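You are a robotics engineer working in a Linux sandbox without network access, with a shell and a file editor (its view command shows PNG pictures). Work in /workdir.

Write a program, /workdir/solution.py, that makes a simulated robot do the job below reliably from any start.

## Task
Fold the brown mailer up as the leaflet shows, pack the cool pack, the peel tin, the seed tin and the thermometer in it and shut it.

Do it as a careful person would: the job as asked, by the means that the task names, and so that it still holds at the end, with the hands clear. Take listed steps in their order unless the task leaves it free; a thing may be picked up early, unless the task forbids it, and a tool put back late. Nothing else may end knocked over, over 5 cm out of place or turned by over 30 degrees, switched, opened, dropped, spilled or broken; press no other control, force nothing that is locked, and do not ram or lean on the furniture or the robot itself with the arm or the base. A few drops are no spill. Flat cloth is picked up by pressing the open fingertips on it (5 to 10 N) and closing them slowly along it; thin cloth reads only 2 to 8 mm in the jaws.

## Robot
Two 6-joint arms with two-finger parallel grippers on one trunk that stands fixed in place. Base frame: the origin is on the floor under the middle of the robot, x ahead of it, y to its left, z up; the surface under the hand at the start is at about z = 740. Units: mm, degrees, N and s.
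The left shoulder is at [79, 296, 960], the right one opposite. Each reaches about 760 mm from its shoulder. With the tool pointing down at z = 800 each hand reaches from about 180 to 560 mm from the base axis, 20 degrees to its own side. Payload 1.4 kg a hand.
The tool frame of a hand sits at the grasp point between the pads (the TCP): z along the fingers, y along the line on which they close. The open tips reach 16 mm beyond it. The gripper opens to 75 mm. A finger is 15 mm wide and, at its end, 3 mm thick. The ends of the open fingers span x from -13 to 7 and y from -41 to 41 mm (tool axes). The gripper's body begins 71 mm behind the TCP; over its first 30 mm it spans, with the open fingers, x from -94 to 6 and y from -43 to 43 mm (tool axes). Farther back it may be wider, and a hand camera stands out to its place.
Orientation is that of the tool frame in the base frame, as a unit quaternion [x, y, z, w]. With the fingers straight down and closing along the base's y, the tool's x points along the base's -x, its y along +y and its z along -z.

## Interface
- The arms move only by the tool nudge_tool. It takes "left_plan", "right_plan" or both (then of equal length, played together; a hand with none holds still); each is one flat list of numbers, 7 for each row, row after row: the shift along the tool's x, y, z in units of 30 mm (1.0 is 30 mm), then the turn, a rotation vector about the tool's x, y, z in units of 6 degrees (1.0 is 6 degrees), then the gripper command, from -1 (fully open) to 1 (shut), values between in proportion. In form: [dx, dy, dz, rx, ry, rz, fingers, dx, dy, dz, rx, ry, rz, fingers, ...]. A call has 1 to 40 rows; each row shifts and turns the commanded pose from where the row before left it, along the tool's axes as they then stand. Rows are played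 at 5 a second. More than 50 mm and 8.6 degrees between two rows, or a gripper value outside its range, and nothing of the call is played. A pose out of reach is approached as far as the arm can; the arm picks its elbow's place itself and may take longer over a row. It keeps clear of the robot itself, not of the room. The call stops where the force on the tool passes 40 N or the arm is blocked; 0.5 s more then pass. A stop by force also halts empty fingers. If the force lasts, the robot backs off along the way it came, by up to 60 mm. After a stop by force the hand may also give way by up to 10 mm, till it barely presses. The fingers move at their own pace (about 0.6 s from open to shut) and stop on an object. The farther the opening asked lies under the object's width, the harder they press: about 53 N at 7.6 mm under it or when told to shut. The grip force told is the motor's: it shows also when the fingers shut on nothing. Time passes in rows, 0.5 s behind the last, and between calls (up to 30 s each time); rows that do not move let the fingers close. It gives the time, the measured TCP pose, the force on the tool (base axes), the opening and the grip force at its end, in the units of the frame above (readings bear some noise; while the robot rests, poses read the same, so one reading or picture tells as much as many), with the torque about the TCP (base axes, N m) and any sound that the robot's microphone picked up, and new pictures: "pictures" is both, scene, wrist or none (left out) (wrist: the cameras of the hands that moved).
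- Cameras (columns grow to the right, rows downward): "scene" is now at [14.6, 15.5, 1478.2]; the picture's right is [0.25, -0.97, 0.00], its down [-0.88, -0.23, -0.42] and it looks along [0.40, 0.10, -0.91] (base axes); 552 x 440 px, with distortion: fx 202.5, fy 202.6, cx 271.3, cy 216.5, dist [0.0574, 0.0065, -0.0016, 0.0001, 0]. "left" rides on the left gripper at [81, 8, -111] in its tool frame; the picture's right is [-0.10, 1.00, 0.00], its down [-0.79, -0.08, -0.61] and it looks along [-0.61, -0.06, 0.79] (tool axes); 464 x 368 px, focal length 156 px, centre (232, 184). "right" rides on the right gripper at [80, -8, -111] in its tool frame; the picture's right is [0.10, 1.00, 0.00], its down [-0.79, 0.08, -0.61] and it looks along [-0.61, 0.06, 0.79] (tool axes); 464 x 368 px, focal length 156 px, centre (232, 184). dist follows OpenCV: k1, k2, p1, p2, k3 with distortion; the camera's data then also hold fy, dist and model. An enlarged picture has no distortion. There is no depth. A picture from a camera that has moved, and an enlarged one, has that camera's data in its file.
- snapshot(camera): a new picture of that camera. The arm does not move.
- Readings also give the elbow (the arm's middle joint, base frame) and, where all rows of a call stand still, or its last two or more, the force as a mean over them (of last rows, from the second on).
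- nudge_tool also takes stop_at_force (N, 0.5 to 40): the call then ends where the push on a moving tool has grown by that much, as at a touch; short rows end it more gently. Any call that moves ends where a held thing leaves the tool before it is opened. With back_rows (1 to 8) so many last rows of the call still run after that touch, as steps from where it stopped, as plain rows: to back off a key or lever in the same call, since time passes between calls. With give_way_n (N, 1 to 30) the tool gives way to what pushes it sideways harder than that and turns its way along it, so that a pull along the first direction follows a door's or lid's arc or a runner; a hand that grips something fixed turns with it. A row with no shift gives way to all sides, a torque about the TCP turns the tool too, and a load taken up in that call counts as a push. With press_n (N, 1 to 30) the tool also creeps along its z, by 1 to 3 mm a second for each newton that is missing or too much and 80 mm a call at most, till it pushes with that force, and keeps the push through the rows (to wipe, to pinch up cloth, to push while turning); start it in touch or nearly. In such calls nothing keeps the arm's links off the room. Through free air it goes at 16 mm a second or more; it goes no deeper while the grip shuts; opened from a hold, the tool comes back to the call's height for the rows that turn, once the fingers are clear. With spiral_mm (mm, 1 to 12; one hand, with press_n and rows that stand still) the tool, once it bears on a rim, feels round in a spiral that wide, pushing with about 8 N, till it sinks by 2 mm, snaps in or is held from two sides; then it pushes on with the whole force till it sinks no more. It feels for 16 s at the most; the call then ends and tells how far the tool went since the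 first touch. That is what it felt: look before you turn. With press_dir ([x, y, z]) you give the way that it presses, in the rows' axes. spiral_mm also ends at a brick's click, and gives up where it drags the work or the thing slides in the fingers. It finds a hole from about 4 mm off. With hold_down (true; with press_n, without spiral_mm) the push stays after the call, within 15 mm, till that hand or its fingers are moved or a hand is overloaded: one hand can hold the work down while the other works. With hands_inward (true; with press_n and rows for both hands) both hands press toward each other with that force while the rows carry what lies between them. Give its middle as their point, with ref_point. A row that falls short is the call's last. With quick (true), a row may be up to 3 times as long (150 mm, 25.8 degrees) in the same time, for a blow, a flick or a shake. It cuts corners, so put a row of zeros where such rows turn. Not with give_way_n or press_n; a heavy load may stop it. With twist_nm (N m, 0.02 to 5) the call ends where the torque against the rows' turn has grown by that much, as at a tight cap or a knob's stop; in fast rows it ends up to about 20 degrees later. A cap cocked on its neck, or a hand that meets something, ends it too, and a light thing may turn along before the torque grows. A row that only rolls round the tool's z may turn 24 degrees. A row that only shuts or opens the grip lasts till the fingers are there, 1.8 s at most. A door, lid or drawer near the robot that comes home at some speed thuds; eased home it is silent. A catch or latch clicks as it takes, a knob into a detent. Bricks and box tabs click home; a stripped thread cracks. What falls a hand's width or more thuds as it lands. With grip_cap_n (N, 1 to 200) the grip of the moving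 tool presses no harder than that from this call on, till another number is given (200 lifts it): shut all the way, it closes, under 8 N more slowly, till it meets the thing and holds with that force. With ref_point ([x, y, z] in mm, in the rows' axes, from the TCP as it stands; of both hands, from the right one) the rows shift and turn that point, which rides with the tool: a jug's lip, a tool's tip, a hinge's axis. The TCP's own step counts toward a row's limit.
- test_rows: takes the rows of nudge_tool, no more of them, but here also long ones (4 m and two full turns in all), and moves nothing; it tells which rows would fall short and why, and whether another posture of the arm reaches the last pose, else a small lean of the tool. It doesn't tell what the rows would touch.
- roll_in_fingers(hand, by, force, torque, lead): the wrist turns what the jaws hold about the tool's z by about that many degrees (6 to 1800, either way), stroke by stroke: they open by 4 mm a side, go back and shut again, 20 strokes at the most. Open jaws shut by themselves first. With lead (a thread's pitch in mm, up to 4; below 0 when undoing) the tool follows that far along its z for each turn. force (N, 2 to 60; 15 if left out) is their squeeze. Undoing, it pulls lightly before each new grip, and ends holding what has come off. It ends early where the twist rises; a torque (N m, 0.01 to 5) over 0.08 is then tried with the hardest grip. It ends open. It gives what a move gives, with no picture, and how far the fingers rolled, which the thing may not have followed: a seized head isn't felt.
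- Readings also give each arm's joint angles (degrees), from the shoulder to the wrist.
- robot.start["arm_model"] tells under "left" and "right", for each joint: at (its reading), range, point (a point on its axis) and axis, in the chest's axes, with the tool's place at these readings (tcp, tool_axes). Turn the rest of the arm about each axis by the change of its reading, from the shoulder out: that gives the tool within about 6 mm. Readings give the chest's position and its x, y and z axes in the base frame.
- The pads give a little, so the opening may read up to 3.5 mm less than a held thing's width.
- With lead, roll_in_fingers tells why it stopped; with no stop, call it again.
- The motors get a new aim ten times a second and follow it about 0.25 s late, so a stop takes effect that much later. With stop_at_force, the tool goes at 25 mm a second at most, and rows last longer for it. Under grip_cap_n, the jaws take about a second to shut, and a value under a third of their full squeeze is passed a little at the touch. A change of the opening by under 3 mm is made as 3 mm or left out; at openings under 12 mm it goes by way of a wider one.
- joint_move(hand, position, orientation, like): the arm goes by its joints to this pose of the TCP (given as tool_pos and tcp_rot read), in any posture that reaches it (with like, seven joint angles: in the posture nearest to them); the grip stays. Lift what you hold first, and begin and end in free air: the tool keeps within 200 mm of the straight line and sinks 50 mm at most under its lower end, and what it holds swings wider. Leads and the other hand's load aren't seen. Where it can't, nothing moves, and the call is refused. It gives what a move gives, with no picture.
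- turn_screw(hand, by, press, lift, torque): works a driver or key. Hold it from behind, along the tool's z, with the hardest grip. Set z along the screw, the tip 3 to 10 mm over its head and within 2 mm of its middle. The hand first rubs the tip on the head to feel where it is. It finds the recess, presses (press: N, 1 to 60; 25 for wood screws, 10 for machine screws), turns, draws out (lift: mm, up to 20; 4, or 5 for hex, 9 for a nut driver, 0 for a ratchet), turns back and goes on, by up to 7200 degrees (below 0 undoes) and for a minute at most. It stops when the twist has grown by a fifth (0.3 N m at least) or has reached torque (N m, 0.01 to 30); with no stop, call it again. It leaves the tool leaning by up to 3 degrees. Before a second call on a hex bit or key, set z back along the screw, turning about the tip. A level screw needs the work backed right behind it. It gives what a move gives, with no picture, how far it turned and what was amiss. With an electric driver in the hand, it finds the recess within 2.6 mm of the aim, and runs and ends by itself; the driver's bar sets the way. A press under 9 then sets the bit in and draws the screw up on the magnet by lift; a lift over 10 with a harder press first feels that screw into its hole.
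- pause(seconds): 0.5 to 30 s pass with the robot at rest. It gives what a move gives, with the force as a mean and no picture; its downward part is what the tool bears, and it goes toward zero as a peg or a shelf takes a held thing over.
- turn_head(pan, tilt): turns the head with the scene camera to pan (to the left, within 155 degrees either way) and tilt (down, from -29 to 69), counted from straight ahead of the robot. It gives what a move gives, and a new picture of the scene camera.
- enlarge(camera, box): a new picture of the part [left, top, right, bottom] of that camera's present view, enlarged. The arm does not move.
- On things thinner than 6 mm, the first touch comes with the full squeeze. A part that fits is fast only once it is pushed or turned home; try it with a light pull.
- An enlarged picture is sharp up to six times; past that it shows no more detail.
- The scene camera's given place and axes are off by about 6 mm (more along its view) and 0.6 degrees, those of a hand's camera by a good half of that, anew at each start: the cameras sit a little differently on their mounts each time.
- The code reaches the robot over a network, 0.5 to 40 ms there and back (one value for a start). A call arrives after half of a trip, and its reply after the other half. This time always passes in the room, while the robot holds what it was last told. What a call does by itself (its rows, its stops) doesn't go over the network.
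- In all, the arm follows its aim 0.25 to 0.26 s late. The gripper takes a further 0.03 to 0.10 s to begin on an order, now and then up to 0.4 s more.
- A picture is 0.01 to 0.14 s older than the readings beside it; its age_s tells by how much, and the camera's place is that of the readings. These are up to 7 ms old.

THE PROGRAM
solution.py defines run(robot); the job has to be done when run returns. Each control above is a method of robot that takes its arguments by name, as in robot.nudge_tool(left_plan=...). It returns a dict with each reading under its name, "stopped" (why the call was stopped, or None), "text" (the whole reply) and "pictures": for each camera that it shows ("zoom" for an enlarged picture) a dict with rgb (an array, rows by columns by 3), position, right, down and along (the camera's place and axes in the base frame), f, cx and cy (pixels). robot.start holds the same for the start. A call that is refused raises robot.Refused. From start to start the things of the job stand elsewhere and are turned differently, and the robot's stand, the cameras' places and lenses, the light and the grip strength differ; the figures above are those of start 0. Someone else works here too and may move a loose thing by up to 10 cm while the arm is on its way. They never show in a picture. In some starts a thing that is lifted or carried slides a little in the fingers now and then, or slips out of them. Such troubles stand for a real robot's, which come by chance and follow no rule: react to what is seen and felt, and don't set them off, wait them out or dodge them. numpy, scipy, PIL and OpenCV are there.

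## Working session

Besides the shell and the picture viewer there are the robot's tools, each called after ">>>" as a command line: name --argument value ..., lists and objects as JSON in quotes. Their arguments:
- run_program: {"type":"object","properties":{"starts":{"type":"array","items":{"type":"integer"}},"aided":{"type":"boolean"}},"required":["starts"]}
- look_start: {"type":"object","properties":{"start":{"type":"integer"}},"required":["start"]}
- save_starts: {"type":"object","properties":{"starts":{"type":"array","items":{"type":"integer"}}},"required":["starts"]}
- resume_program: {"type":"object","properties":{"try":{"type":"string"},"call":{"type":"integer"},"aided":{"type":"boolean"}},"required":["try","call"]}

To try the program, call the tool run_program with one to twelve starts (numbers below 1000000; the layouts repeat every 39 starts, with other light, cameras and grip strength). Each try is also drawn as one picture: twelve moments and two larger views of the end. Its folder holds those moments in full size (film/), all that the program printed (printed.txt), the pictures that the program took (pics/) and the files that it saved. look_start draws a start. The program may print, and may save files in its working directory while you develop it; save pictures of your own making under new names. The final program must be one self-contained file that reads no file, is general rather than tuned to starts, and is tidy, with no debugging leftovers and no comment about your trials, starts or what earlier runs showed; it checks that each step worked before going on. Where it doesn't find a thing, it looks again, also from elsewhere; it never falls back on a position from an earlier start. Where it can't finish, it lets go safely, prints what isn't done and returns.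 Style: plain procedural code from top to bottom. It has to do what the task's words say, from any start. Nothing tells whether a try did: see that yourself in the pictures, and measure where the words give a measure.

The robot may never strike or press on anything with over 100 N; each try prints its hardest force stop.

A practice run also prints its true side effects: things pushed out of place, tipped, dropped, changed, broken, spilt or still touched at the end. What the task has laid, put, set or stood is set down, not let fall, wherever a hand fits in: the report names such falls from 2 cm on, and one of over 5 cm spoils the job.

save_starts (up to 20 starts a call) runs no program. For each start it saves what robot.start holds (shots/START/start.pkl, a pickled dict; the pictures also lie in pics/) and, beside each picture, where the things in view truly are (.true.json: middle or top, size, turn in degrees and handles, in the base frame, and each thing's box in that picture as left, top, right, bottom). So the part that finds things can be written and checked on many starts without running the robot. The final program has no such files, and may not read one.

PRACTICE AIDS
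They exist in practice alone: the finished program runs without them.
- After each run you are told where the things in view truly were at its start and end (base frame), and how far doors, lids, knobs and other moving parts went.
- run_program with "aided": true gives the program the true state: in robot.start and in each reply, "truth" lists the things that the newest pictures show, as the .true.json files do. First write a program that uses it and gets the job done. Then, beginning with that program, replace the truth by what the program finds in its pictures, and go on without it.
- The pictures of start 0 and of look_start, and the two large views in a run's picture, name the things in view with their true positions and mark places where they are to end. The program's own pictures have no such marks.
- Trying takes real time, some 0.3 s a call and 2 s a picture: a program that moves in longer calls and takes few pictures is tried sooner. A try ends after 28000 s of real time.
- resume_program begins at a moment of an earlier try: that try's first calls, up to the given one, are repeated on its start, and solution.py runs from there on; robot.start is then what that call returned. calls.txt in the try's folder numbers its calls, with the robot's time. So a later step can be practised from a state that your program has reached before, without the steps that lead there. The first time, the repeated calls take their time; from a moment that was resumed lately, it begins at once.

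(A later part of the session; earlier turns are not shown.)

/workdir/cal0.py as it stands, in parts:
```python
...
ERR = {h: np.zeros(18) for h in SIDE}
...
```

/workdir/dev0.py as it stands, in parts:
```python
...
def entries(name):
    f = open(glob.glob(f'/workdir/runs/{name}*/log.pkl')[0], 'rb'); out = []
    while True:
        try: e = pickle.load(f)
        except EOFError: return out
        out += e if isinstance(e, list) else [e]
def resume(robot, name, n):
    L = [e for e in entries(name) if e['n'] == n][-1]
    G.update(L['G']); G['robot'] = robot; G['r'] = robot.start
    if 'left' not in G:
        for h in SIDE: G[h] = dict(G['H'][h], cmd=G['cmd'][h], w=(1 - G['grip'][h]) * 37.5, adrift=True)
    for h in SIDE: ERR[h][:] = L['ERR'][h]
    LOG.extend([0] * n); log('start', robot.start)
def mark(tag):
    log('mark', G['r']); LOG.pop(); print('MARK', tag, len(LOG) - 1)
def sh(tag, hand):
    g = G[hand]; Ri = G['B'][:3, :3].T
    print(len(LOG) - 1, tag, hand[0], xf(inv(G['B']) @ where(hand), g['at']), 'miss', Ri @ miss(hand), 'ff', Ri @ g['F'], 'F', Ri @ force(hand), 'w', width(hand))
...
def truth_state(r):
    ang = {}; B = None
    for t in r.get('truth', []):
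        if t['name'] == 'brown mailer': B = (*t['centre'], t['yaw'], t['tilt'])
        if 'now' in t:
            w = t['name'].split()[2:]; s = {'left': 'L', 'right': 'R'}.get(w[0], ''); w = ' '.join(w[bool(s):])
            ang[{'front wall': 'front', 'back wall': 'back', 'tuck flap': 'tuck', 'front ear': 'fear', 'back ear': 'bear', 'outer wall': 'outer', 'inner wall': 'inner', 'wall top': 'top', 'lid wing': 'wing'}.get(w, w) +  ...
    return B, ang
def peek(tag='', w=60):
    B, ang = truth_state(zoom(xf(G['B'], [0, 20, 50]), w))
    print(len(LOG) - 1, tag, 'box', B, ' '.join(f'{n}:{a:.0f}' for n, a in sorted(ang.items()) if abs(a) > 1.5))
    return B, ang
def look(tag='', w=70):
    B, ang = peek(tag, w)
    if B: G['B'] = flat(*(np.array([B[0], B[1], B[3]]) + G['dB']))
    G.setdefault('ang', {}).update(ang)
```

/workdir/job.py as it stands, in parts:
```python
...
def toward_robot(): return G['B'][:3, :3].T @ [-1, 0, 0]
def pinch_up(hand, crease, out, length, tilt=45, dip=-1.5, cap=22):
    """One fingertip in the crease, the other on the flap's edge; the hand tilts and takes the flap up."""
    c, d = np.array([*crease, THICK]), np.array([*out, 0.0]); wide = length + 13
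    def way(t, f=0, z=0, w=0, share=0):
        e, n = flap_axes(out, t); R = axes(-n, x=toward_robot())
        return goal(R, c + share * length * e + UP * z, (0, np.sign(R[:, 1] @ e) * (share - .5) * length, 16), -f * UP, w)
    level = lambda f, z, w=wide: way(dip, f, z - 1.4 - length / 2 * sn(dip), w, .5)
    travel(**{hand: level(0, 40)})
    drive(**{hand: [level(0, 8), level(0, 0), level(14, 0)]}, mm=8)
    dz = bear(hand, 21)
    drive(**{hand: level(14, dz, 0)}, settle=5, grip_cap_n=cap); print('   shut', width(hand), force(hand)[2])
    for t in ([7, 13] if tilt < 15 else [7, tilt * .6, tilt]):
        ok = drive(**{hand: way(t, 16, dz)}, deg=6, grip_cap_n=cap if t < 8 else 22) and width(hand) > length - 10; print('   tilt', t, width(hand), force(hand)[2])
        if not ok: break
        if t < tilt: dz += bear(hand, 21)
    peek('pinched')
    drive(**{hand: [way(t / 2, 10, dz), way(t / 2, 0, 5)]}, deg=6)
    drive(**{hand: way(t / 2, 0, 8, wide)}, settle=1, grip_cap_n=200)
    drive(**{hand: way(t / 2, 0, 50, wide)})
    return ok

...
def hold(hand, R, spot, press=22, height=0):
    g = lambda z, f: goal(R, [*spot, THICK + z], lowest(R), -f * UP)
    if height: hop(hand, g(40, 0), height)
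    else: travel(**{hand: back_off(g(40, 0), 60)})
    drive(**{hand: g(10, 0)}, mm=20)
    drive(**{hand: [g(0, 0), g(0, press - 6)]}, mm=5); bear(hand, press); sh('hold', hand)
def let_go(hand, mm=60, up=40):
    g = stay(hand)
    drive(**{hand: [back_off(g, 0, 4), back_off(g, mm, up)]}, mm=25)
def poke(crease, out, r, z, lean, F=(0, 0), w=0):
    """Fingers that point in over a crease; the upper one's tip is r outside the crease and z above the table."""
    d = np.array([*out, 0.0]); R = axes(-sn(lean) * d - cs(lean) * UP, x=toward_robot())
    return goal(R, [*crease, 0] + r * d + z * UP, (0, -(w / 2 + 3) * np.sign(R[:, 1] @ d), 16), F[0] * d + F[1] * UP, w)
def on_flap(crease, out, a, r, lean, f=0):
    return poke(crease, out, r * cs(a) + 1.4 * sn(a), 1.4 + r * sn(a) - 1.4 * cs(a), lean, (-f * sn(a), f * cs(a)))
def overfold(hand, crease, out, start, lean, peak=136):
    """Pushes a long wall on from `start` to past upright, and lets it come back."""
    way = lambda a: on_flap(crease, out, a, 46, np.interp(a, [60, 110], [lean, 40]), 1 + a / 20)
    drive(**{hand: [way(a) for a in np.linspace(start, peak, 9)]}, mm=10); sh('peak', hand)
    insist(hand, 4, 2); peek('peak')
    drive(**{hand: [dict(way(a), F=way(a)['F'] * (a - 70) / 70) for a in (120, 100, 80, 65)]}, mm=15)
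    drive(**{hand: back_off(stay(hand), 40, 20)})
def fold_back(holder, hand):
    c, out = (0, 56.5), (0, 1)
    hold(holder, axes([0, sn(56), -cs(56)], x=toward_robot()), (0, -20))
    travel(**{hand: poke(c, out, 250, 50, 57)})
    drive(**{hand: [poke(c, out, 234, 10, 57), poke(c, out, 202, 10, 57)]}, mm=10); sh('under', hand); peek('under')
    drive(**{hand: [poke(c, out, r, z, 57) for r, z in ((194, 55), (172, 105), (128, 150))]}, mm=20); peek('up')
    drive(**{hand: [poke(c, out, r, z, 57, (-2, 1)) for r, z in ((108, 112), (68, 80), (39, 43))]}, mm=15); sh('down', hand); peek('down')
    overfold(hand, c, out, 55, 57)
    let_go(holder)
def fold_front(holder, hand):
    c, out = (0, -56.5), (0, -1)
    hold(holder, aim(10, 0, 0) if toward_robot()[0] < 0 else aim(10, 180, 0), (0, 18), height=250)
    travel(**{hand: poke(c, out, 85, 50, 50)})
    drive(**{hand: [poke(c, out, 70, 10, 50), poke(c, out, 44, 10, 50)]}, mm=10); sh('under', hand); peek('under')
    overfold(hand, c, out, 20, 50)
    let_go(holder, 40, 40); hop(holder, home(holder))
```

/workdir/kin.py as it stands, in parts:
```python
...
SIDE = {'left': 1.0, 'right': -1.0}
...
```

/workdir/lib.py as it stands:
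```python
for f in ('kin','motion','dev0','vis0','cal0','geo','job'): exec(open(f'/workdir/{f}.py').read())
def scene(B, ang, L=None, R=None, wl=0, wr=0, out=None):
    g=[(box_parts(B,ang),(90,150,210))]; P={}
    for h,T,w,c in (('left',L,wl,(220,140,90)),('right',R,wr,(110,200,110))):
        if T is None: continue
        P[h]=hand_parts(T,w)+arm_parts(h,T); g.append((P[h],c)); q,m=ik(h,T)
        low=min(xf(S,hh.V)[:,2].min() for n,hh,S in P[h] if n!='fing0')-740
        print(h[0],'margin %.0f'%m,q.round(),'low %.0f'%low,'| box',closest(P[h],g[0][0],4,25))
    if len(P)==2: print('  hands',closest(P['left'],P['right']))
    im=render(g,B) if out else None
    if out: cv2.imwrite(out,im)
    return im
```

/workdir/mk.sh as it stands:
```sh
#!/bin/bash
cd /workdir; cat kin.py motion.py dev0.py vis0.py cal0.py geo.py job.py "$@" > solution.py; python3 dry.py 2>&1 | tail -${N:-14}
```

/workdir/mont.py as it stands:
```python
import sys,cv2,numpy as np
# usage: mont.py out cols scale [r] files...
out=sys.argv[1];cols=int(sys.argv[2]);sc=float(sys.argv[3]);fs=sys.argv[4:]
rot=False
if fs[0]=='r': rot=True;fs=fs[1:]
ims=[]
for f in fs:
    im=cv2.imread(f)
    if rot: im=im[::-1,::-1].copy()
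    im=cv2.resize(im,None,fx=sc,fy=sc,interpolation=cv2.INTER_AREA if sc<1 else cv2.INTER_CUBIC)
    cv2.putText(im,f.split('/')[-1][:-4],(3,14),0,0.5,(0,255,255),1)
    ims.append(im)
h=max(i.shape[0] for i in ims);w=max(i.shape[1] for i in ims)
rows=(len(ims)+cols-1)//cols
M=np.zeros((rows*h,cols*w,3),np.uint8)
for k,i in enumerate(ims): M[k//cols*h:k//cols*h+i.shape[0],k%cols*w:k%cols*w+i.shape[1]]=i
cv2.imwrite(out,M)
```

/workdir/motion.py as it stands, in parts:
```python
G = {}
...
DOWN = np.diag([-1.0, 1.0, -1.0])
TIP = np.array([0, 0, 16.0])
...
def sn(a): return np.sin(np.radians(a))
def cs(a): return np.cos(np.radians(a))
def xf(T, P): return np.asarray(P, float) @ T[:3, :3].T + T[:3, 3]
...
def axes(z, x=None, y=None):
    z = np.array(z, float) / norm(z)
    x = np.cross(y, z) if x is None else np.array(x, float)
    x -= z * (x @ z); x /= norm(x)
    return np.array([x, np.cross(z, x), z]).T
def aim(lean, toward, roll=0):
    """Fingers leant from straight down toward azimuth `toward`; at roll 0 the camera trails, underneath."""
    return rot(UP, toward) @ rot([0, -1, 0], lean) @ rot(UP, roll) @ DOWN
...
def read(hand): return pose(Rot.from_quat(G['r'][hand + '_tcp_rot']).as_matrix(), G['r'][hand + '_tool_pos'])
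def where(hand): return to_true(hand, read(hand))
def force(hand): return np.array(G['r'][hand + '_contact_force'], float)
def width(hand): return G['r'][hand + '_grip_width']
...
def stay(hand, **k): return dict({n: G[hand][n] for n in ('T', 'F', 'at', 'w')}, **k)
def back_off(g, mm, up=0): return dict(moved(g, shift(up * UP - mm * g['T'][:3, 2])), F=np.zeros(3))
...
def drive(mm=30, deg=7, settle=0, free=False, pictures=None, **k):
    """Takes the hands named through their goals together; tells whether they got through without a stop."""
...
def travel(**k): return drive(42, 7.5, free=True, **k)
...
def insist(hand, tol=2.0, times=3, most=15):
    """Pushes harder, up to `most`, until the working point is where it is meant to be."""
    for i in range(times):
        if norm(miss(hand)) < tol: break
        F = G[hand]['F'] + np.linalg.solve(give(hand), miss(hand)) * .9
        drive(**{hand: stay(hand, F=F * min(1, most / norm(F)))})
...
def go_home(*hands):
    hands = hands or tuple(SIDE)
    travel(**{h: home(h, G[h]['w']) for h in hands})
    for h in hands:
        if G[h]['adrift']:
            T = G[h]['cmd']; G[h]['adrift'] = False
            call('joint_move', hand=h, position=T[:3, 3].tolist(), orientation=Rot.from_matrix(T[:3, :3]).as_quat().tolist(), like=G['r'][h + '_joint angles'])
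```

```bash
cd /workdir && python3 - <<'E'
s=open('job.py').read()
s=s.replace("tilt=45, dip=-1.5, cap=22","tilt=45, dip=-3.7, cap=13").replace("width(hand) > length - 10","width(hand) > length - 14")
old=s[s.index("def fold_back"):s.index("def fold_front")]
new='''def fold_back(holder, hand):
    c, out = (0, 56.5), (0, 1)
    hold(holder, axes([0, sn(56), -cs(56)], x=toward_robot()), (0, -20), 25)
    travel(**{hand: poke(c, out, 250, 50, 57)})
    drive(**{hand: [poke(c, out, 234, 10, 57), poke(c, out, 202, 10, 57)]}, mm=10); sh('under', hand); peek('under')
    drive(**{hand: [poke(c, out, r, z, a) for r, z, a in ((198, 25, 68), (194, 55, 76), (172, 105, 78), (128, 150, 78))]}, mm=20); peek('up')
    drive(**{hand: [poke(c, out, r, z, 78, (-2, 1)) for r, z in ((108, 112), (68, 80), (39, 43))]}, mm=15); sh('down', hand); peek('down')
    overfold(hand, c, out, 55, 78)
    let_go(holder)
'''
s=s.replace(old,new).replace("np.interp(a, [60, 110], [lean, 40])","np.interp(a, [70, 120], [lean, 45])")
open('job.py','w').write(s)
E
cat > e9.py <<'E'
def run(robot):
    resume(robot,'031',57)
    pinch_up('left',(0,224),(0,1),52.5);look();mark('tuck')
    fold_back('right','left');look();mark('back')
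    go_home()
    pinch_up('right',(-30,-56.5),(0,-1),58);look();mark('fp')
    fold_front('left','right');look()
    go_home();mark('end')
E
./mk.sh e9.py
```

```text
!! 71 {'rightlow': (-8, 'body')}
!! 83 {'rightlow': (0, 'body')}
!! 97 {'hands': (-28, ('body', 'fore'), 13)}
!! 98 {'hands': (-35, ('wrist', 'wrist'), 3)}
!! 99 {'hands': (-36, ('wrist', 'motor'), 0)}
!! 100 {'hands': (-35, ('wrist', 'wrist'), 0)}
!! 101 {'hands': (-16, ('fore', 'wrist'), 0)}
dry run ok, calls 112
```

```bash
cd /workdir && python3 dry.py v 2>&1 | tail -40
```

```text
!! 71 {'rightlow': (-8, 'body')}
!! 83 {'rightlow': (0, 'body')}
!! 97 {'hands': (-28, ('body', 'fore'), 13)}
!! 98 {'hands': (-35, ('wrist', 'wrist'), 3)}
!! 99 {'hands': (-36, ('wrist', 'motor'), 0)}
!! 100 {'hands': (-35, ('wrist', 'wrist'), 0)}
!! 101 {'hands': (-16, ('fore', 'wrist'), 0)}
   shut 55 18.900000000000002
   tilt 7 55 21.6
   tilt 27.0 55 21.6
   tilt 45 55 21.6
64 pinched box None 
68  box None 
MARK tuck 68
71 hold r [ -0.1 -20.    2.8] miss [0.1 0.  0. ] ff [  0.   0. -19.] F [ 0.   0.  25.7] w 0.0
73 under l [  0.1 258.5  10. ] miss [-0.1 -0.   0. ] ff [0. 0. 0.] F [0. 0. 0.] w 0.0
74 under box None 
76 up box None 
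77 down l [ 0.  95.5 43. ] miss [-0.  0. -0.] ff [ 0. -2.  1.] F [ 0.   2.7 -1.4] w 0.0
78 down box None 
79 peak l [ 0.  24.4 34.4] miss [-0.  0. -0.] ff [-0.  -5.4 -5.6] F [-0.   7.3  7.6] w 0.0
80 peak box None 
84  box None 
MARK back 84
   shut 55 18.900000000000002
   tilt 7 55 21.6
   tilt 27.0 55 21.6
   tilt 45 55 21.6
92 pinched box None 
96  box None 
MARK fp 96
100 hold l [ 0.  18.   2.8] miss [-0.  0. -0.] ff [  0.   0. -16.] F [ 0.   0.  21.6] w 0.0
102 under r [  -0.1 -100.5   10. ] miss [0.1 0.  0. ] ff [0. 0. 0.] F [0. 0. 0.] w 0.0
103 under box None 
104 peak r [ -0.1 -24.4  34.3] miss [0.1 0.  0. ] ff [ 0.   5.4 -5.6] F [ 0.  -7.3  7.6] w 0.0
105 peak box None 
111  box None 
MARK end 112
dry run ok, calls 112
```

```bash
cd /workdir && python3 - <<'E'
s=open('job.py').read()
a="""    hold(holder, aim(10, 0, 0) if toward_robot()[0] < 0 else aim(10, 180, 0), (0, 18), height=250)
    travel(**{hand: poke(c, out, 85, 50, 50)})
"""
b="""    travel(**{hand: poke(c, out, 85, 50, 50)})
    hold(holder, aim(10, 0, 0) if toward_robot()[0] < 0 else aim(10, 180, 0), (0, 18), height=250)
"""
assert a in s
open('job.py','w').write(s.replace(a,b))
E
./mk.sh e9.py
```

```text
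!! 71 {'rightlow': (-8, 'body')}
!! 83 {'rightlow': (0, 'body')}
dry run ok, calls 112
```

>>> resume_program --try "031_start24" --call 57 --aided true

```text
start 24: the program ran to its end; ended at 205 s after 64 calls; force stops 0; side effects: none; picture: runs/035_start24/film.png
truly, at the start (base frame, mm): brown mailer middle [415.0, -8.0, 741.0], turned -72.0 degrees; cool pack middle [483.0, 480.0, 749.0], turned -146.0 degrees; brown mailer inside top [419.0, -6.0, 743.0], turned -72.0 degrees; peel tin middle [507.0, 230.0, 749.0], turned -20.0 degrees; seed tin middle [605.0, -152.0, 749.0], turned -138.0 degrees; thermometer middle [508.0, -346.0, 748.0], turned -20.0 degrees; brown mailer right front ear middle [372.0, -143.0, 741.0], turned to -0.0 degrees (shut 90.0, open 0.0); brown mailer left inner wall middle [357.0, 170.0, 741.0], turned to 0.0 degrees (shut 90.0, open 0.0); brown mailer right inner wall middle [474.0, -185.0, 741.0], turned to 0.0 degrees (shut 90.0, open 0.0); brown mailer right wall top middle [464.0, -155.0, 741.0], turned to 0.0 degrees (shut 90.0, open 0.0); brown mailer left wall top middle [367.0, 139.0, 741.0], turned to 0.0 degrees (shut 90.0, open 0.0); brown mailer right outer wall middle [454.0, -124.0, 741.0], turned to -0.0 degrees (shut 90.0, open 0.0)
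truly, at the end (base frame, mm): brown mailer middle [343.0, -66.0, 741.0], turned 0.0 degrees; cool pack middle [483.0, 480.0, 749.0], turned -146.0 degrees; brown mailer inside top [344.0, -62.0, 743.0], turned 0.0 degrees; peel tin middle [488.0, 257.0, 749.0], turned -55.0 degrees; seed tin middle [605.0, -152.0, 749.0], turned -138.0 degrees; thermometer middle [508.0, -346.0, 748.0], turned -20.0 degrees; brown mailer front wall middle [343.0, -131.0, 769.0], turned to 73.6 degrees (shut 90.0, open 0.0); brown mailer left front ear middle [228.0, -130.0, 768.0], turned to -0.9 degrees (shut 90.0, open 0.0); brown mailer tuck flap middle [345.0, 74.0, 885.0], turned to 3.1 degrees (shut 90.0, open 0.0); brown mailer left lid wing middle [241.0, 60.0, 807.0], turned to -1.2 degrees (shut 90.0, open 0.0); brown mailer right front ear middle [458.0, -132.0, 768.0], turned to -0.9 degrees (shut 90.0, open 0.0); brown mailer lid middle [344.0, 59.0, 807.0], turned to 66.7 degrees (shut 90.0, open 0.0); brown mailer left outer wall middle [221.0, -65.0, 741.0], turned to -0.4 degrees (shut 90.0, open 0.0); brown mailer left wall top middle [189.0, -65.0, 741.0], turned to -0.2 degrees (shut 90.0, open 0.0); brown mailer right lid wing middle [448.0, 58.0, 807.0], turned to -1.2 degrees (shut 90.0, open 0.0); brown mailer left inner wall middle [157.0, -65.0, 741.0], turned to 0.1 degrees (shut 90.0, open 0.0)
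truly, parts that move: brown mailer right front ear turns from 90 (shut) to 0 (open) degrees: -0 at the start, -5.2 to 0.4 on the way, -0.9 at the end; brown mailer left inner wall turns from 90 (shut) to 0 (open) degrees: 0 at the start, 0 to 0.2 on the way, 0.1 at the end; brown mailer right inner wall turns from 90 (shut) to 0 (open) degrees: 0 at the start, 0 to 0 on the way, -0 at the end; brown mailer right wall top turns from 90 (shut) to 0 (open) degrees: 0 at the start, 0 to 0.2 on the way, 0.1 at the end; brown mailer left wall top turns from 90 (shut) to 0 (open) degrees: 0 at the start, -0.2 to 0 on the way, -0.2 at the end; brown mailer right outer wall turns from 90 (shut) to 0 (open) degrees: -0 at the start, -0 to 0.2 on the way, 0 at the end; brown mailer tuck flap turns from 90 (shut) to 0 (open) degrees: 0.4 at the start, -8 to 50.6 on the way, 3.1 at the end; brown mailer front wall turns from 90 (shut) to 0 (open) degrees: 0 at the start, 0 to 137.3 on the way, 73.6 at the end
   shut 54.1 17.9
   tilt 7 52.8 14.9
   tilt 27.0 48.1 16.2
   tilt 45 44.2 14.9
66 pinched box (336.0, -54.0, 742.0, -3.0, 0) tuck:51
70  box (345.0, -57.0, 742.0, 0.0, 0) tuck:23
MARK tuck 70
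75 hold r [ -3.5 -19.   -3.1] miss [ 3.5 -1.  -2.6] ff [  0.   0. -19.] F [ 0.1 -5.7 17.8] w 0.0
77 under l [ -1.3 258.6   9. ] miss [ 1.3 -0.1  1. ] ff [0. 0. 0.] F [ 2.8  3.  -4.5] w 0.0
78 under box (345.0, -57.0, 741.0, 0.0, 0) tuck:23
80 up box (345.0, -57.0, 741.0, 0.0, 0) back:35 lid:14 tuck:31
81 down l [-5.3 97.6 50.2] miss [ 5.3 -2.1 -7.2] ff [ 0. -2.  1.] F [-2.  7.  7.] w 0.0
82 down box (345.0, -57.0, 741.0, 0.0, 0) back:26 lid:89 tuck:22
83 peak l [ 1.  19.4 47. ] miss [ -1.    5.  -12.6] ff [ 0.  -5.4 -5.6] F [-0.9 17.8 17.8] w 0.0
86 peak box (345.0, -57.0, 741.0, 0.0, 0) back:36 lid:141 tuck:-8 wingL:-12 wingR:-12
90  box (345.0, -57.0, 741.0, 0.0, 0) back:13 lid:78 tuck:3
MARK back 90
   shut 57.5 21.4
   tilt 7 56.7 18.5
   tilt 27.0 54.1 13.9
   tilt 45 49.4 14.4
99 pinched box (345.0, -60.0, 741.0, 0.0, 0) back:11 front:50 lid:67
103  box (343.0, -66.0, 741.0, 0.0, 0) back:11 front:16 lid:67
MARK fp 103
108 hold l [-0.9 19.3  1. ] miss [ 0.9 -1.3  1.8] ff [  0.   0. -16.] F [ 0.4 -1.8 21.7] w 0.0
109 under r [  -1.4 -102.     8.9] miss [1.4 1.5 1.1] ff [0. 0. 0.] F [ 3.6 -2.9 -3.9] w 0.0
110 under box (343.0, -66.0, 741.0, 0.0, 0) back:11 front:22 lid:67
111 peak r [ -4.3 -24.9  33. ] miss [4.3 0.5 1.4] ff [ 0.   5.4 -5.6] F [-0.3 -7.   8.3] w 0.0
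114 peak box (343.0, -66.0, 741.0, 0.0, 0) back:11 fearL:-5 fearR:-5 front:137 lid:67
120  box (343.0, -66.0, 741.0, 0.0, 0) back:11 front:74 tuck:3
MARK end 121
```

```bash
cd /workdir/runs/035_start24 && python3 ../../mont.py ../../tmp/m.png 3 0.9 L078_zoom.png L080_zoom.png L082_zoom.png L086_zoom.png L090_zoom.png L120_zoom.png
```

```text
(no output)
```

View /workdir/tmp/m.png

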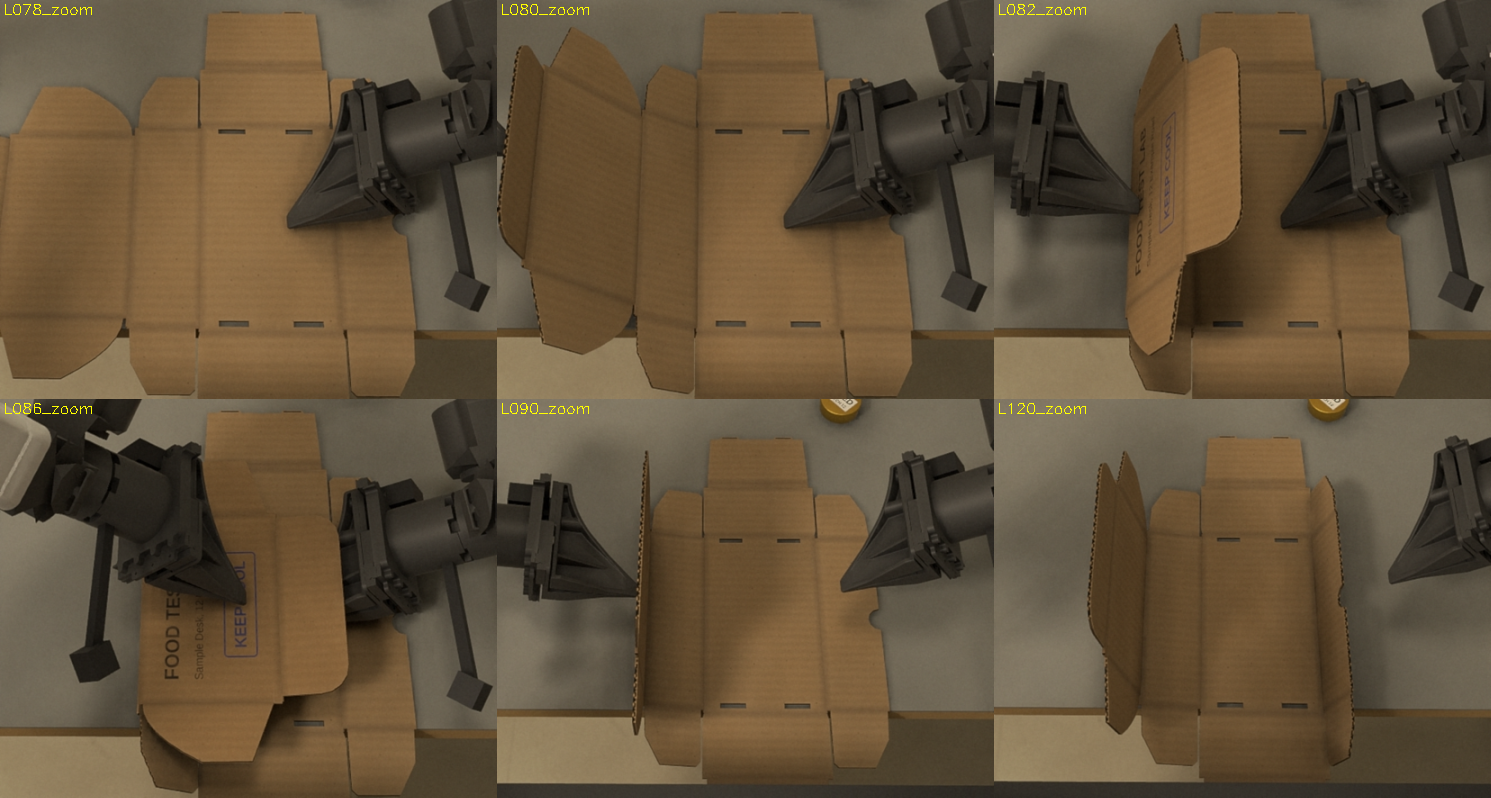

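```bash
cd /workdir
python3 - <<'E'
s=open('job.py').read()
old=s[s.index("def fold_back"):s.index("def fold_front")]
new='''def fold_back(holder, hand):
    c, out = (0, 56.5), (0, 1)
    hold(holder, axes([0, sn(54), -cs(54)], x=toward_robot()), (0, -30), 25)
    travel(**{hand: poke(c, out, 250, 50, 57)})
    drive(**{hand: [poke(c, out, 234, 10, 57), poke(c, out, 202, 10, 57)]}, mm=10)
    drive(**{hand: [poke(c, out, *p) for p in ((150, 12, 58), (115, 35, 72), (98, 55, 80))]}, mm=20); sh('under', hand); peek('under')
    drive(**{hand: [on_flap(c, out, a, 105 + a / 6, 80, 2) for a in (40, 55, 70, 80)]}, mm=20); sh('up', hand); peek('up')
    drive(**{hand: [on_flap(c, out, a, 112, 80) for a in (60, 40)] + [poke(c, out, 90, 24, 68)]}, mm=25); peek('out')
    drive(**{hand: [poke(c, out, 43, 22, 68)]}, mm=12); sh('down', hand); peek('down')
    way = lambda a: on_flap(c, out, a, 46, np.interp(a, [30, 50, 80, 125], [68, 76, 76, 45]), 1 + a / 20)
    drive(**{hand: [way(a) for a in np.linspace(35, 112, 7)]}, mm=10); sh('112', hand); peek('112')
    let_go(holder, 90, 10)
    drive(**{hand: [way(a) for a in (125, 138)]}, mm=10); sh('peak', hand); peek('peak')
    insist(hand, 4, 2); peek('peak')
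    drive(**{hand: [dict(way(a), F=way(a)['F'] * (a - 70) / 70) for a in (120, 100, 80, 65)]}, mm=15)
    drive(**{hand: back_off(stay(hand), 40, 20)})
'''
s=s.replace(old,new)
open('job.py','w').write(s)
E
cat > e9.py <<'E'
def run(robot):
    resume(robot,'035',70)
    fold_back('right','left');look();mark('back')
    go_home();look()
    pinch_up('right',(-30,-56.5),(0,-1),58);look();mark('fp')
    fold_front('left','right');look()
    go_home();look();mark('end')
E
./mk.sh e9.py; sed -n 66,75p runs/035_start24/calls.txt
```

```text
!! 73 {'rightlow': (-4, 'body')}
!! 82 {'leftlow': (5, 'body')}
!! 86 {'rightlow': (3, 'body')}
dry run ok, calls 122
66 118.8 s enlarge
67 120.8 s nudge_tool
68 122.2 s nudge_tool
69 123.2 s nudge_tool
70 123.2 s enlarge
71 125.7 s nudge_tool
72 127.3 s nudge_tool
73 128.8 s nudge_tool
74 129.6 s nudge_tool
75 130.3 s nudge_tool
```

>>> resume_program --try "035_start24" --call 70 --aided true

```text
start 24: the program ran to its end; ended at 205 s after 54 calls; force stops 0; side effects: none; picture: runs/036_start24/film.png
truly, at the start (base frame, mm): brown mailer middle [415.0, -8.0, 741.0], turned -72.0 degrees; cool pack middle [483.0, 480.0, 749.0], turned -146.0 degrees; brown mailer inside top [419.0, -6.0, 743.0], turned -72.0 degrees; peel tin middle [507.0, 230.0, 749.0], turned -20.0 degrees; seed tin middle [605.0, -152.0, 749.0], turned -138.0 degrees; thermometer middle [508.0, -346.0, 748.0], turned -20.0 degrees; brown mailer right front ear middle [372.0, -143.0, 741.0], turned to -0.0 degrees (shut 90.0, open 0.0); brown mailer left inner wall middle [357.0, 170.0, 741.0], turned to 0.0 degrees (shut 90.0, open 0.0); brown mailer right inner wall middle [474.0, -185.0, 741.0], turned to 0.0 degrees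 (shut 90.0, open 0.0); brown mailer right wall top middle [464.0, -155.0, 741.0], turned to 0.0 degrees (shut 90.0, open 0.0); brown mailer left wall top middle [367.0, 139.0, 741.0], turned to 0.0 degrees (shut 90.0, open 0.0); brown mailer right outer wall middle [454.0, -124.0, 741.0], turned to -0.0 degrees (shut 90.0, open 0.0)
truly, at the end (base frame, mm): brown mailer middle [343.0, -166.0, 741.0], turned -3.0 degrees; cool pack middle [483.0, 480.0, 749.0], turned -146.0 degrees; brown mailer inside top [343.0, -162.0, 743.0], turned -3.0 degrees; peel tin middle [488.0, 257.0, 749.0], turned -55.0 degrees; seed tin middle [605.0, -152.0, 749.0], turned -138.0 degrees; thermometer middle [508.0, -346.0, 748.0], turned -20.0 degrees; brown mailer front wall middle [339.0, -251.0, 742.0], turned to 0.1 degrees (shut 90.0, open 0.0); brown mailer left front ear middle [224.0, -244.0, 742.0], turned to 0.1 degrees (shut 90.0, open 0.0); brown mailer left outer wall middle [220.0, -160.0, 741.0], turned to -0.3 degrees (shut 90.0, open 0.0); brown mailer right front ear middle [453.0, -256.0, 742.0], turned to 0.3 degrees (shut 90.0, open 0.0); brown mailer left wall top middle [188.0, -158.0, 741.0], turned to -0.2 degrees (shut 90.0, open 0.0); brown mailer left inner wall middle [156.0, -157.0, 741.0], turned to 0.1 degrees (shut 90.0, open 0.0); brown mailer back wall middle [347.0, -86.0, 759.0], turned to 37.0 degrees (shut 90.0, open 0.0); brown mailer right outer wall middle [465.0, -172.0, 742.0], turned to 0.1 degrees (shut 90.0, open 0.0); brown mailer left back ear middle [232.0, -82.0, 758.0], turned to 0.3 degrees (shut 90.0, open 0.0); brown mailer tuck flap middle [353.0, 38.0, 864.0], turned to 20.1 degrees (shut 90.0, open 0.0)
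truly, parts that move: brown mailer right front ear turns from 90 (shut) to 0 (open) degrees: -0 at the start, -0 to 0.4 on the way, 0.3 at the end; brown mailer left inner wall turns from 90 (shut) to 0 (open) degrees: 0 at the start, 0 to 0.1 on the way, 0.1 at the end; brown mailer right inner wall turns from 90 (shut) to 0 (open) degrees: 0 at the start, 0 to 0 on the way, -0 at the end; brown mailer right wall top turns from 90 (shut) to 0 (open) degrees: 0 at the start, 0 to 0.2 on the way, 0 at the end; brown mailer left wall top turns from 90 (shut) to 0 (open) degrees: 0 at the start, -0.2 to 0 on the way, -0.2 at the end; brown mailer right outer wall turns from 90 (shut) to 0 (open) degrees: -0 at the start, -0 to 0.7 on the way, 0.1 at the end; brown mailer tuck flap turns from 90 (shut) to 0 (open) degrees: 0.4 at the start, 0.3 to 50.6 on the way, 20.1 at the end; brown mailer front wall turns from 90 (shut) to 0 (open) degrees: 0 at the start, 0 to 10.8 on the way, 0.1 at the end
1.3 5.4] ff [0. 0. 0.] F [-0.2  2.6  1.6] w 0.0
79 under box (347.0, -75.0, 741.0, 1.0, 0) back:18 lid:11 tuck:20
80 up l [ -2.5  77.5 118.4] miss [ 2.5  0.9 -0.7] ff [ 0.  -2.   0.3] F [-0.4  2.2 -5. ] w 0.0
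81 up box (347.0, -75.0, 741.0, 1.0, 0) back:67 lid:9 tuck:20
83 out box (347.0, -75.0, 741.0, 1.0, 0) back:27 tuck:20
84 down l [-0.7 99.3 20.7] miss [0.7 0.2 1.3] ff [0. 0. 0.] F [1.  1.5 1.9] w 0.0
85 down box (347.0, -75.0, 741.0, 1.0, 0) back:34 lid:2 tuck:20
86 112 l [ 0.3 36.5 47.3] miss [-0.3  4.1 -2.8] ff [-0.  -6.1 -2.5] F [-0.9  3.3 -3.5] w 0.0
87 112 box (347.0, -75.0, 741.0, 1.0, 0) back:90
89 peak l [ 0.3 20.8 30.1] miss [-0.3  2.4  3.2] ff [ 0.  -5.3 -5.9] F [-3.4  3.7  2.9] w 0.0
90 peak box (343.0, -160.0, 742.0, -5.0, 0) back:48 tuck:20
91 peak box (343.0, -160.0, 741.0, -5.0, 0) back:48 tuck:20
94  box (343.0, -160.0, 741.0, -5.0, 0) back:39 tuck:20
MARK back 94
96  box (343.0, -160.0, 741.0, -5.0, 0) back:39 tuck:20
   shut 58.2 19.7
   tilt 7 57.5 19.6
   tilt 27.0 29.1 4.5
102 pinched box (343.0, -164.0, 741.0, -3.0, 0) back:37
106  box (343.0, -166.0, 741.0, -3.0, 0) back:37
MARK fp 106
UNREACHABLE 109 left [ 347.6 -150.7  799.7] (array([56.2, 80.7, 13.8, 79.5, 98. , 52.8]), np.float64(-3.0329695594297164)) -3.0329695594297164
UNREACHABLE 110 left [ 347.6 -150.7  769.7] (array([56.2, 83.9, 13.8, 76.3, 98. , 52.8]), np.float64(-1.0238069362979445)) -1.0238069362979445
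UNREACHABLE 111 left [ 347.6 -150.7  759.7] (array([56.2, 85. , 13.8, 75.2, 98. , 52.8]), np.float64(-0.5439887343657688)) -0.5439887343657688
UNREACHABLE 111 left [ 347.6 -150.7  759.7] (array([56.2, 85. , 13.8, 75.2, 98. , 52.8]), np.float64(-0.5439887343657688)) -0.5439887343657688
111 hold l [-2.4 20.   1.4] miss [ 2.4 -2.   1.4] ff [  0.   0. -16.] F [-1.3 -0.1 20.3] w 0.0
112 under r [ -1.6 -99.8  10. ] miss [ 1.6 -0.7 -0. ] ff [0. 0. 0.] F [ 3.1 -2.2 -3.5] w 0.0
113 under box (343.0, -166.0, 741.0, -3.0, 0) back:37
114 peak r [ -3.1 -21.6  32.1] miss [ 3.1 -2.8  2.3] ff [-0.   5.4 -5.6] F [-2.6  0.3  2.4] w 0.0
116 peak box (343.0, -166.0, 741.0, -3.0, 0) back:37
UNREACHABLE 119 left [ 347.6 -150.7  763.7] (array([56.2, 84.6, 13.8, 75.6, 98. , 52.8]), np.float64(-0.7244330283298837)) -0.7244330283298837
UNREACHABLE 119 left [ 340.6 -150.4  839.1] (array([56.8, 76.4, 13.8, 83.9, 98.1, 53.4]), np.float64(-4.986038906604676)) -4.986038906604676
122  box (343.0, -166.0, 741.0, -3.0, 0) back:37
124  box (343.0, -166.0, 741.0, -3.0, 0) back:37 tuck:20
MARK end 124
```

```bash
cd /workdir && head -8 runs/036_start24/printed.txt; cat > t7.py <<'E'
import sys
exec(open('lib.py').read())
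for e in entries(sys.argv[1]):
    if int(sys.argv[2])<=e['n']<=int(sys.argv[3]) and 'left_tool_pos' in e:
        for h in SIDE: ERR[h][:]=e['ERR'][h]
        G['r']=e
        print(e['n'],e['kind'][:5],'t %.0f'%e['time'],*[f"{h[0]} tip {xf(where(h),TIP)-[0,0,740]} F {force(h)} w {width(h):.0f}" for h in SIDE],truth_state(e)[0] or '')
E
python3 t7.py 036 70 90
```

```text
75 hold r [ -3.5 -28.5  -3.3] miss [ 3.5 -1.5 -2.7] ff [  0.   0. -19.] F [-0.8 -6.2 19. ] w 0.0
78 under l [ -1.9 153.2  49.6] miss [1.9 1.3 5.4] ff [0. 0. 0.] F [-0.2  2.6  1.6] w 0.0
79 under box (347.0, -75.0, 741.0, 1.0, 0) back:18 lid:11 tuck:20
80 up l [ -2.5  77.5 118.4] miss [ 2.5  0.9 -0.7] ff [ 0.  -2.   0.3] F [-0.4  2.2 -5. ] w 0.0
81 up box (347.0, -75.0, 741.0, 1.0, 0) back:67 lid:9 tuck:20
83 out box (347.0, -75.0, 741.0, 1.0, 0) back:27 tuck:20
84 down l [-0.7 99.3 20.7] miss [0.7 0.2 1.3] ff [0. 0. 0.] F [1.  1.5 1.9] w 0.0
85 down box (347.0, -75.0, 741.0, 1.0, 0) back:34 lid:2 tuck:20
70 start t 123 l tip [336.3 187.4  62.9] F [-0.7  1.  -3.1] w 65 r tip [ 293.9 -308.9  150.1] F [1.2 0.1 0.2] w 0 (345.0, -57.0, 742.0, 0.0, 0)
71 nudge t 126 l tip [334.4 188.2  64.2] F [-0.1  0.  -1.8] w 65 r tip [ 354.7 -139.1   78.1] F [-3.8  0.9  1.1] w 0 (345.0, -57.0, 742.0, 0.0, 0)
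72 nudge t 127 l tip [334.5 188.2  64.3] F [ 0.5  0.1 -2.3] w 65 r tip [348.1 -88.   15.8] F [-0.9 -0.2  2.5] w 0 (345.0, -57.0, 742.0, 0.0, 0)
73 nudge t 129 l tip [334.7 188.1  64.4] F [ 0.  -0.3 -2.1] w 65 r tip [349.8 -89.4   0.1] F [ 1.7 -3.4 11.8] w 0 (345.0, -57.0, 741.0, 0.0, 0)
74 nudge t 130 l tip [334.7 188.1  64.4] F [ 0.9 -0.8 -1.3] w 65 r tip [349.6 -89.1  -0.4] F [ 0.5 -4.  16.5] w 0 (345.0, -57.0, 741.0, 0.0, 0)
75 nudge t 130 l tip [334.7 188.   64.5] F [-0.1 -0.5 -2.2] w 65 r tip [348.8 -87.   -0.8] F [-0.4 -6.2 19. ] w 0 (345.0, -57.0, 741.0, 0.0, 0)
76 nudge t 134 l tip [328.2 248.1  45.1] F [-0.1 -0.7  0.6] w 0 r tip [348.8 -86.6  -0.8] F [-0.2 -5.5 18.2] w 0 (345.0, -57.0, 741.0, 0.0, 0)
77 nudge t 136 l tip [331.3 199.5   6.1] F [ 2.   3.7 -3.4] w 0 r tip [348.8 -86.5  -0.8] F [ 0.7 -5.7 17.4] w 0 (345.0, -57.0, 741.0, 0.0, 0)
78 nudge t 138 l tip [337.4  93.3  46.6] F [-0.4  2.6  1.6] w 0 r tip [348.9 -85.7  -0.6] F [-0.3 -4.4 16. ] w 0 (347.0, -75.0, 741.0, 1.0, 0)
80 nudge t 141 l tip [342.1  17.7 115.4] F [-0.6  2.2 -5. ] w 0 r tip [348.9 -85.6  -0.7] F [ 1.  -4.2 16.1] w 0 (347.0, -75.0, 741.0, 1.0, 0)
82 nudge t 142 l tip [342.7  86.3  25.2] F [-2.3  0.2  2.6] w 0 r tip [348.9 -85.5  -0.7] F [ 0.1 -4.3 16.5] w 0 (347.0, -75.0, 741.0, 1.0, 0)
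84 nudge t 144 l tip [342.4  40.1  17.9] F [0.9 1.6 1.9] w 0 r tip [348.9 -85.5  -0.6] F [-0.3 -4.3 15.6] w 0 (347.0, -75.0, 741.0, 1.0, 0)
86 nudge t 147 l tip [347.8 -21.9  44.9] F [-1.1  3.2 -3.5] w 0 r tip [348.9 -85.5  -0.7] F [-0.2 -3.9 15.4] w 0 (347.0, -75.0, 741.0, 1.0, 0)
88 nudge t 149 l tip [345.8 -19.8  41.3] F [ 1.6 -0.4 -2.7] w 0 r tip [ 361.4 -158.9   59.4] F [ 1.2  0.  -2.4] w 0 (344.0, -124.0, 742.0, -2.0, 0)
89 nudge t 151 l tip [348.9 -37.1  27.9] F [-3.7  3.5  2.9] w 0 r tip [ 356.4 -160.    61.4] F [ 4.9 -1.7 -2.3] w 0 (343.0, -160.0, 741.0, -5.0, 0)
```

```bash
cd /workdir
sed -i 's/axes(\[0, sn(54), -cs(54)\], x=toward_robot()), (0, -30), 25)/axes([0, sn(44), -cs(44)], x=toward_robot()), (0, -30))/' job.py && ./mk.sh e9.py
```

```text
!! 82 {'leftlow': (5, 'body')}
dry run ok, calls 122
```

>>> resume_program --try "035_start24" --call 70 --aided true

```text
start 24: the program ran to its end; ended at 208 s after 56 calls; force stops 0; side effects: none; picture: runs/037_start24/film.png
truly, at the start (base frame, mm): brown mailer middle [415.0, -8.0, 741.0], turned -72.0 degrees; cool pack middle [483.0, 480.0, 749.0], turned -146.0 degrees; brown mailer inside top [419.0, -6.0, 743.0], turned -72.0 degrees; peel tin middle [507.0, 230.0, 749.0], turned -20.0 degrees; seed tin middle [605.0, -152.0, 749.0], turned -138.0 degrees; thermometer middle [508.0, -346.0, 748.0], turned -20.0 degrees; brown mailer right front ear middle [372.0, -143.0, 741.0], turned to -0.0 degrees (shut 90.0, open 0.0); brown mailer left inner wall middle [357.0, 170.0, 741.0], turned to 0.0 degrees (shut 90.0, open 0.0); brown mailer right inner wall middle [474.0, -185.0, 741.0], turned to 0.0 degrees (shut 90.0, open 0.0); brown mailer right wall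 top middle [464.0, -155.0, 741.0], turned to 0.0 degrees (shut 90.0, open 0.0); brown mailer left wall top middle [367.0, 139.0, 741.0], turned to 0.0 degrees (shut 90.0, open 0.0); brown mailer right outer wall middle [454.0, -124.0, 741.0], turned to -0.0 degrees (shut 90.0, open 0.0)
truly, at the end (base frame, mm): brown mailer middle [345.0, -163.0, 741.0], turned -4.0 degrees; cool pack middle [483.0, 480.0, 749.0], turned -146.0 degrees; brown mailer inside top [345.0, -159.0, 743.0], turned -4.0 degrees; peel tin middle [488.0, 257.0, 749.0], turned -55.0 degrees; seed tin middle [605.0, -152.0, 749.0], turned -138.0 degrees; thermometer middle [508.0, -346.0, 748.0], turned -20.0 degrees; brown mailer front wall middle [340.0, -230.0, 768.0], turned to 68.7 degrees (shut 90.0, open 0.0); brown mailer left front ear middle [225.0, -222.0, 767.0], turned to -0.9 degrees (shut 90.0, open 0.0); brown mailer right front ear middle [454.0, -238.0, 767.0], turned to -0.9 degrees (shut 90.0, open 0.0); brown mailer left outer wall middle [222.0, -154.0, 741.0], turned to -0.5 degrees (shut 90.0, open 0.0); brown mailer left wall top middle [190.0, -152.0, 741.0], turned to -0.3 degrees (shut 90.0, open 0.0); brown mailer left inner wall middle [159.0, -150.0, 741.0], turned to 0.1 degrees (shut 90.0, open 0.0); brown mailer back wall middle [350.0, -83.0, 759.0], turned to 36.7 degrees (shut 90.0, open 0.0); brown mailer right outer wall middle [467.0, -172.0, 742.0], turned to 0.0 degrees (shut 90.0, open 0.0); brown mailer left back ear middle [236.0, -76.0, 758.0], turned to 0.4 degrees (shut 90.0, open 0.0); brown mailer tuck flap middle [359.0, 41.0, 863.0], turned to 18.5 degrees (shut 90.0, open 0.0)
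truly, parts that move: brown mailer right front ear turns from 90 (shut) to 0 (open) degrees: -0 at the start, -3 to 0.4 on the way, -0.9 at the end; brown mailer left inner wall turns from 90 (shut) to 0 (open) degrees: 0 at the start, 0 to 0.1 on the way, 0.1 at the end; brown mailer right inner wall turns from 90 (shut) to 0 (open) degrees: 0 at the start, 0 to 0 on the way, -0 at the end; brown mailer right wall top turns from 90 (shut) to 0 (open) degrees: 0 at the start, 0 to 0.2 on the way, 0.1 at the end; brown mailer left wall top turns from 90 (shut) to 0 (open) degrees: 0 at the start, -0.3 to 0 on the way, -0.3 at the end; brown mailer right outer wall turns from 90 (shut) to 0 (open) degrees: -0 at the start, -0 to 0.6 on the way, 0 at the end; brown mailer tuck flap turns from 90 (shut) to 0 (open) degrees: 23 at the start, 18.1 to 23.4 on the way, 18.5 at the end; brown mailer lid turns from 90 (shut) to 0 (open) degrees: 0 at the start, 0 to 10.8 on the way, 0.3 at the end
75 hold r [ -4.  -29.5  -2.3] miss [ 4.  -0.5 -1.7] ff [  0.   0. -16.] F [-0.9 -5.7 18.9] w 0.0
78 under l [ -3.4 154.4  48.3] miss [3.4 0.1 6.7] ff [0. 0. 0.] F [-0.4  3.   1.2] w 0.0
79 under box (347.0, -77.0, 741.0, 1.0, 0) back:17 lid:11 tuck:18
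80 up l [ -2.9  77.8 118.3] miss [ 2.9  0.6 -0.6] ff [ 0.  -2.   0.3] F [-1.3  1.7 -4.6] w 0.0
81 up box (347.0, -77.0, 741.0, 1.0, 0) back:66 lid:9 tuck:18
83 out box (347.0, -77.0, 741.0, 1.0, 0) back:26 tuck:18
84 down l [-2.6 99.8 20.1] miss [ 2.6 -0.3  1.9] ff [0. 0. 0.] F [1.2 1.3 3.2] w 0.0
85 down box (347.0, -77.0, 741.0, 1.0, 0) back:34 lid:2 tuck:18
86 112 l [ 0.3 32.  55.4] miss [ -0.3   8.5 -10.8] ff [-0.  -6.1 -2.5] F [-0.6  2.7 -2.1] w 0.0
87 112 box (347.0, -77.0, 741.0, 1.0, 0) back:92
89 peak l [-0.3 21.8 29.1] miss [0.3 1.5 4.2] ff [ 0.  -5.3 -5.9] F [-3.4  3.7  3. ] w 0.0
90 peak box (345.0, -157.0, 742.0, -5.0, 0) back:48 tuck:18
92 peak box (345.0, -158.0, 742.0, -6.0, 0) back:48 tuck:18
95  box (345.0, -158.0, 742.0, -5.0, 0) back:39 tuck:18
MARK back 95
97  box (345.0, -158.0, 742.0, -5.0, 0) back:39 tuck:18
   shut 55.6 19.4
   tilt 7 55.4 15.6
   tilt 27.0 53.3 18.0
   tilt 45 48.4 14.9
105 pinched box (345.0, -160.0, 741.0, -5.0, 0) back:38 front:49
109  box (345.0, -163.0, 741.0, -4.0, 0) back:37 front:16
MARK fp 109
UNREACHABLE 112 left [ 349.9 -147.8  799.7] (array([55.9, 80.7, 13.8, 79.4, 97.9, 51.4]), np.float64(-2.4531306371515598)) -2.4531306371515598
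UNREACHABLE 113 left [ 349.9 -147.8  769.7] (array([55.9, 83.9, 13.8, 76.1, 97.9, 51.4]), np.float64(-0.4402130112153486)) -0.4402130112153486
114 hold l [-1.6 19.   1.3] miss [ 1.6 -1.   1.5] ff [  0.   0. -16.] F [-1.5  1.4 19.5] w 0.0
115 under r [  -1.  -102.6    8.1] miss [1.  2.1 1.9] ff [0. 0. 0.] F [ 2.8 -4.1 -2.8] w 0.0
116 under box (345.0, -163.0, 741.0, -4.0, 0) back:37 front:23
117 peak r [ -1.5 -25.3  33.4] miss [1.5 0.9 1. ] ff [-0.   5.4 -5.6] F [-0.7 -5.7  8. ] w 0.0
118 peak box (345.0, -163.0, 741.0, -4.0, 0) back:37 fearL:-3 fearR:-3 front:137
UNREACHABLE 121 left [ 349.9 -147.8  763.7] (array([55.9, 84.6, 13.8, 75.4, 97.9, 51.4]), np.float64(-0.14031291017056446)) -0.14031291017056446
UNREACHABLE 121 left [ 342.9 -147.3  839.1] (array([56.4, 76.3, 13.8, 83.8, 97.9, 52. ]), np.float64(-4.34826400085592)) -4.34826400085592
124  box (345.0, -163.0, 741.0, -4.0, 0) back:37 front:69
126  box (345.0, -163.0, 741.0, -4.0, 0) back:37 front:69 tuck:18
MARK end 126
```

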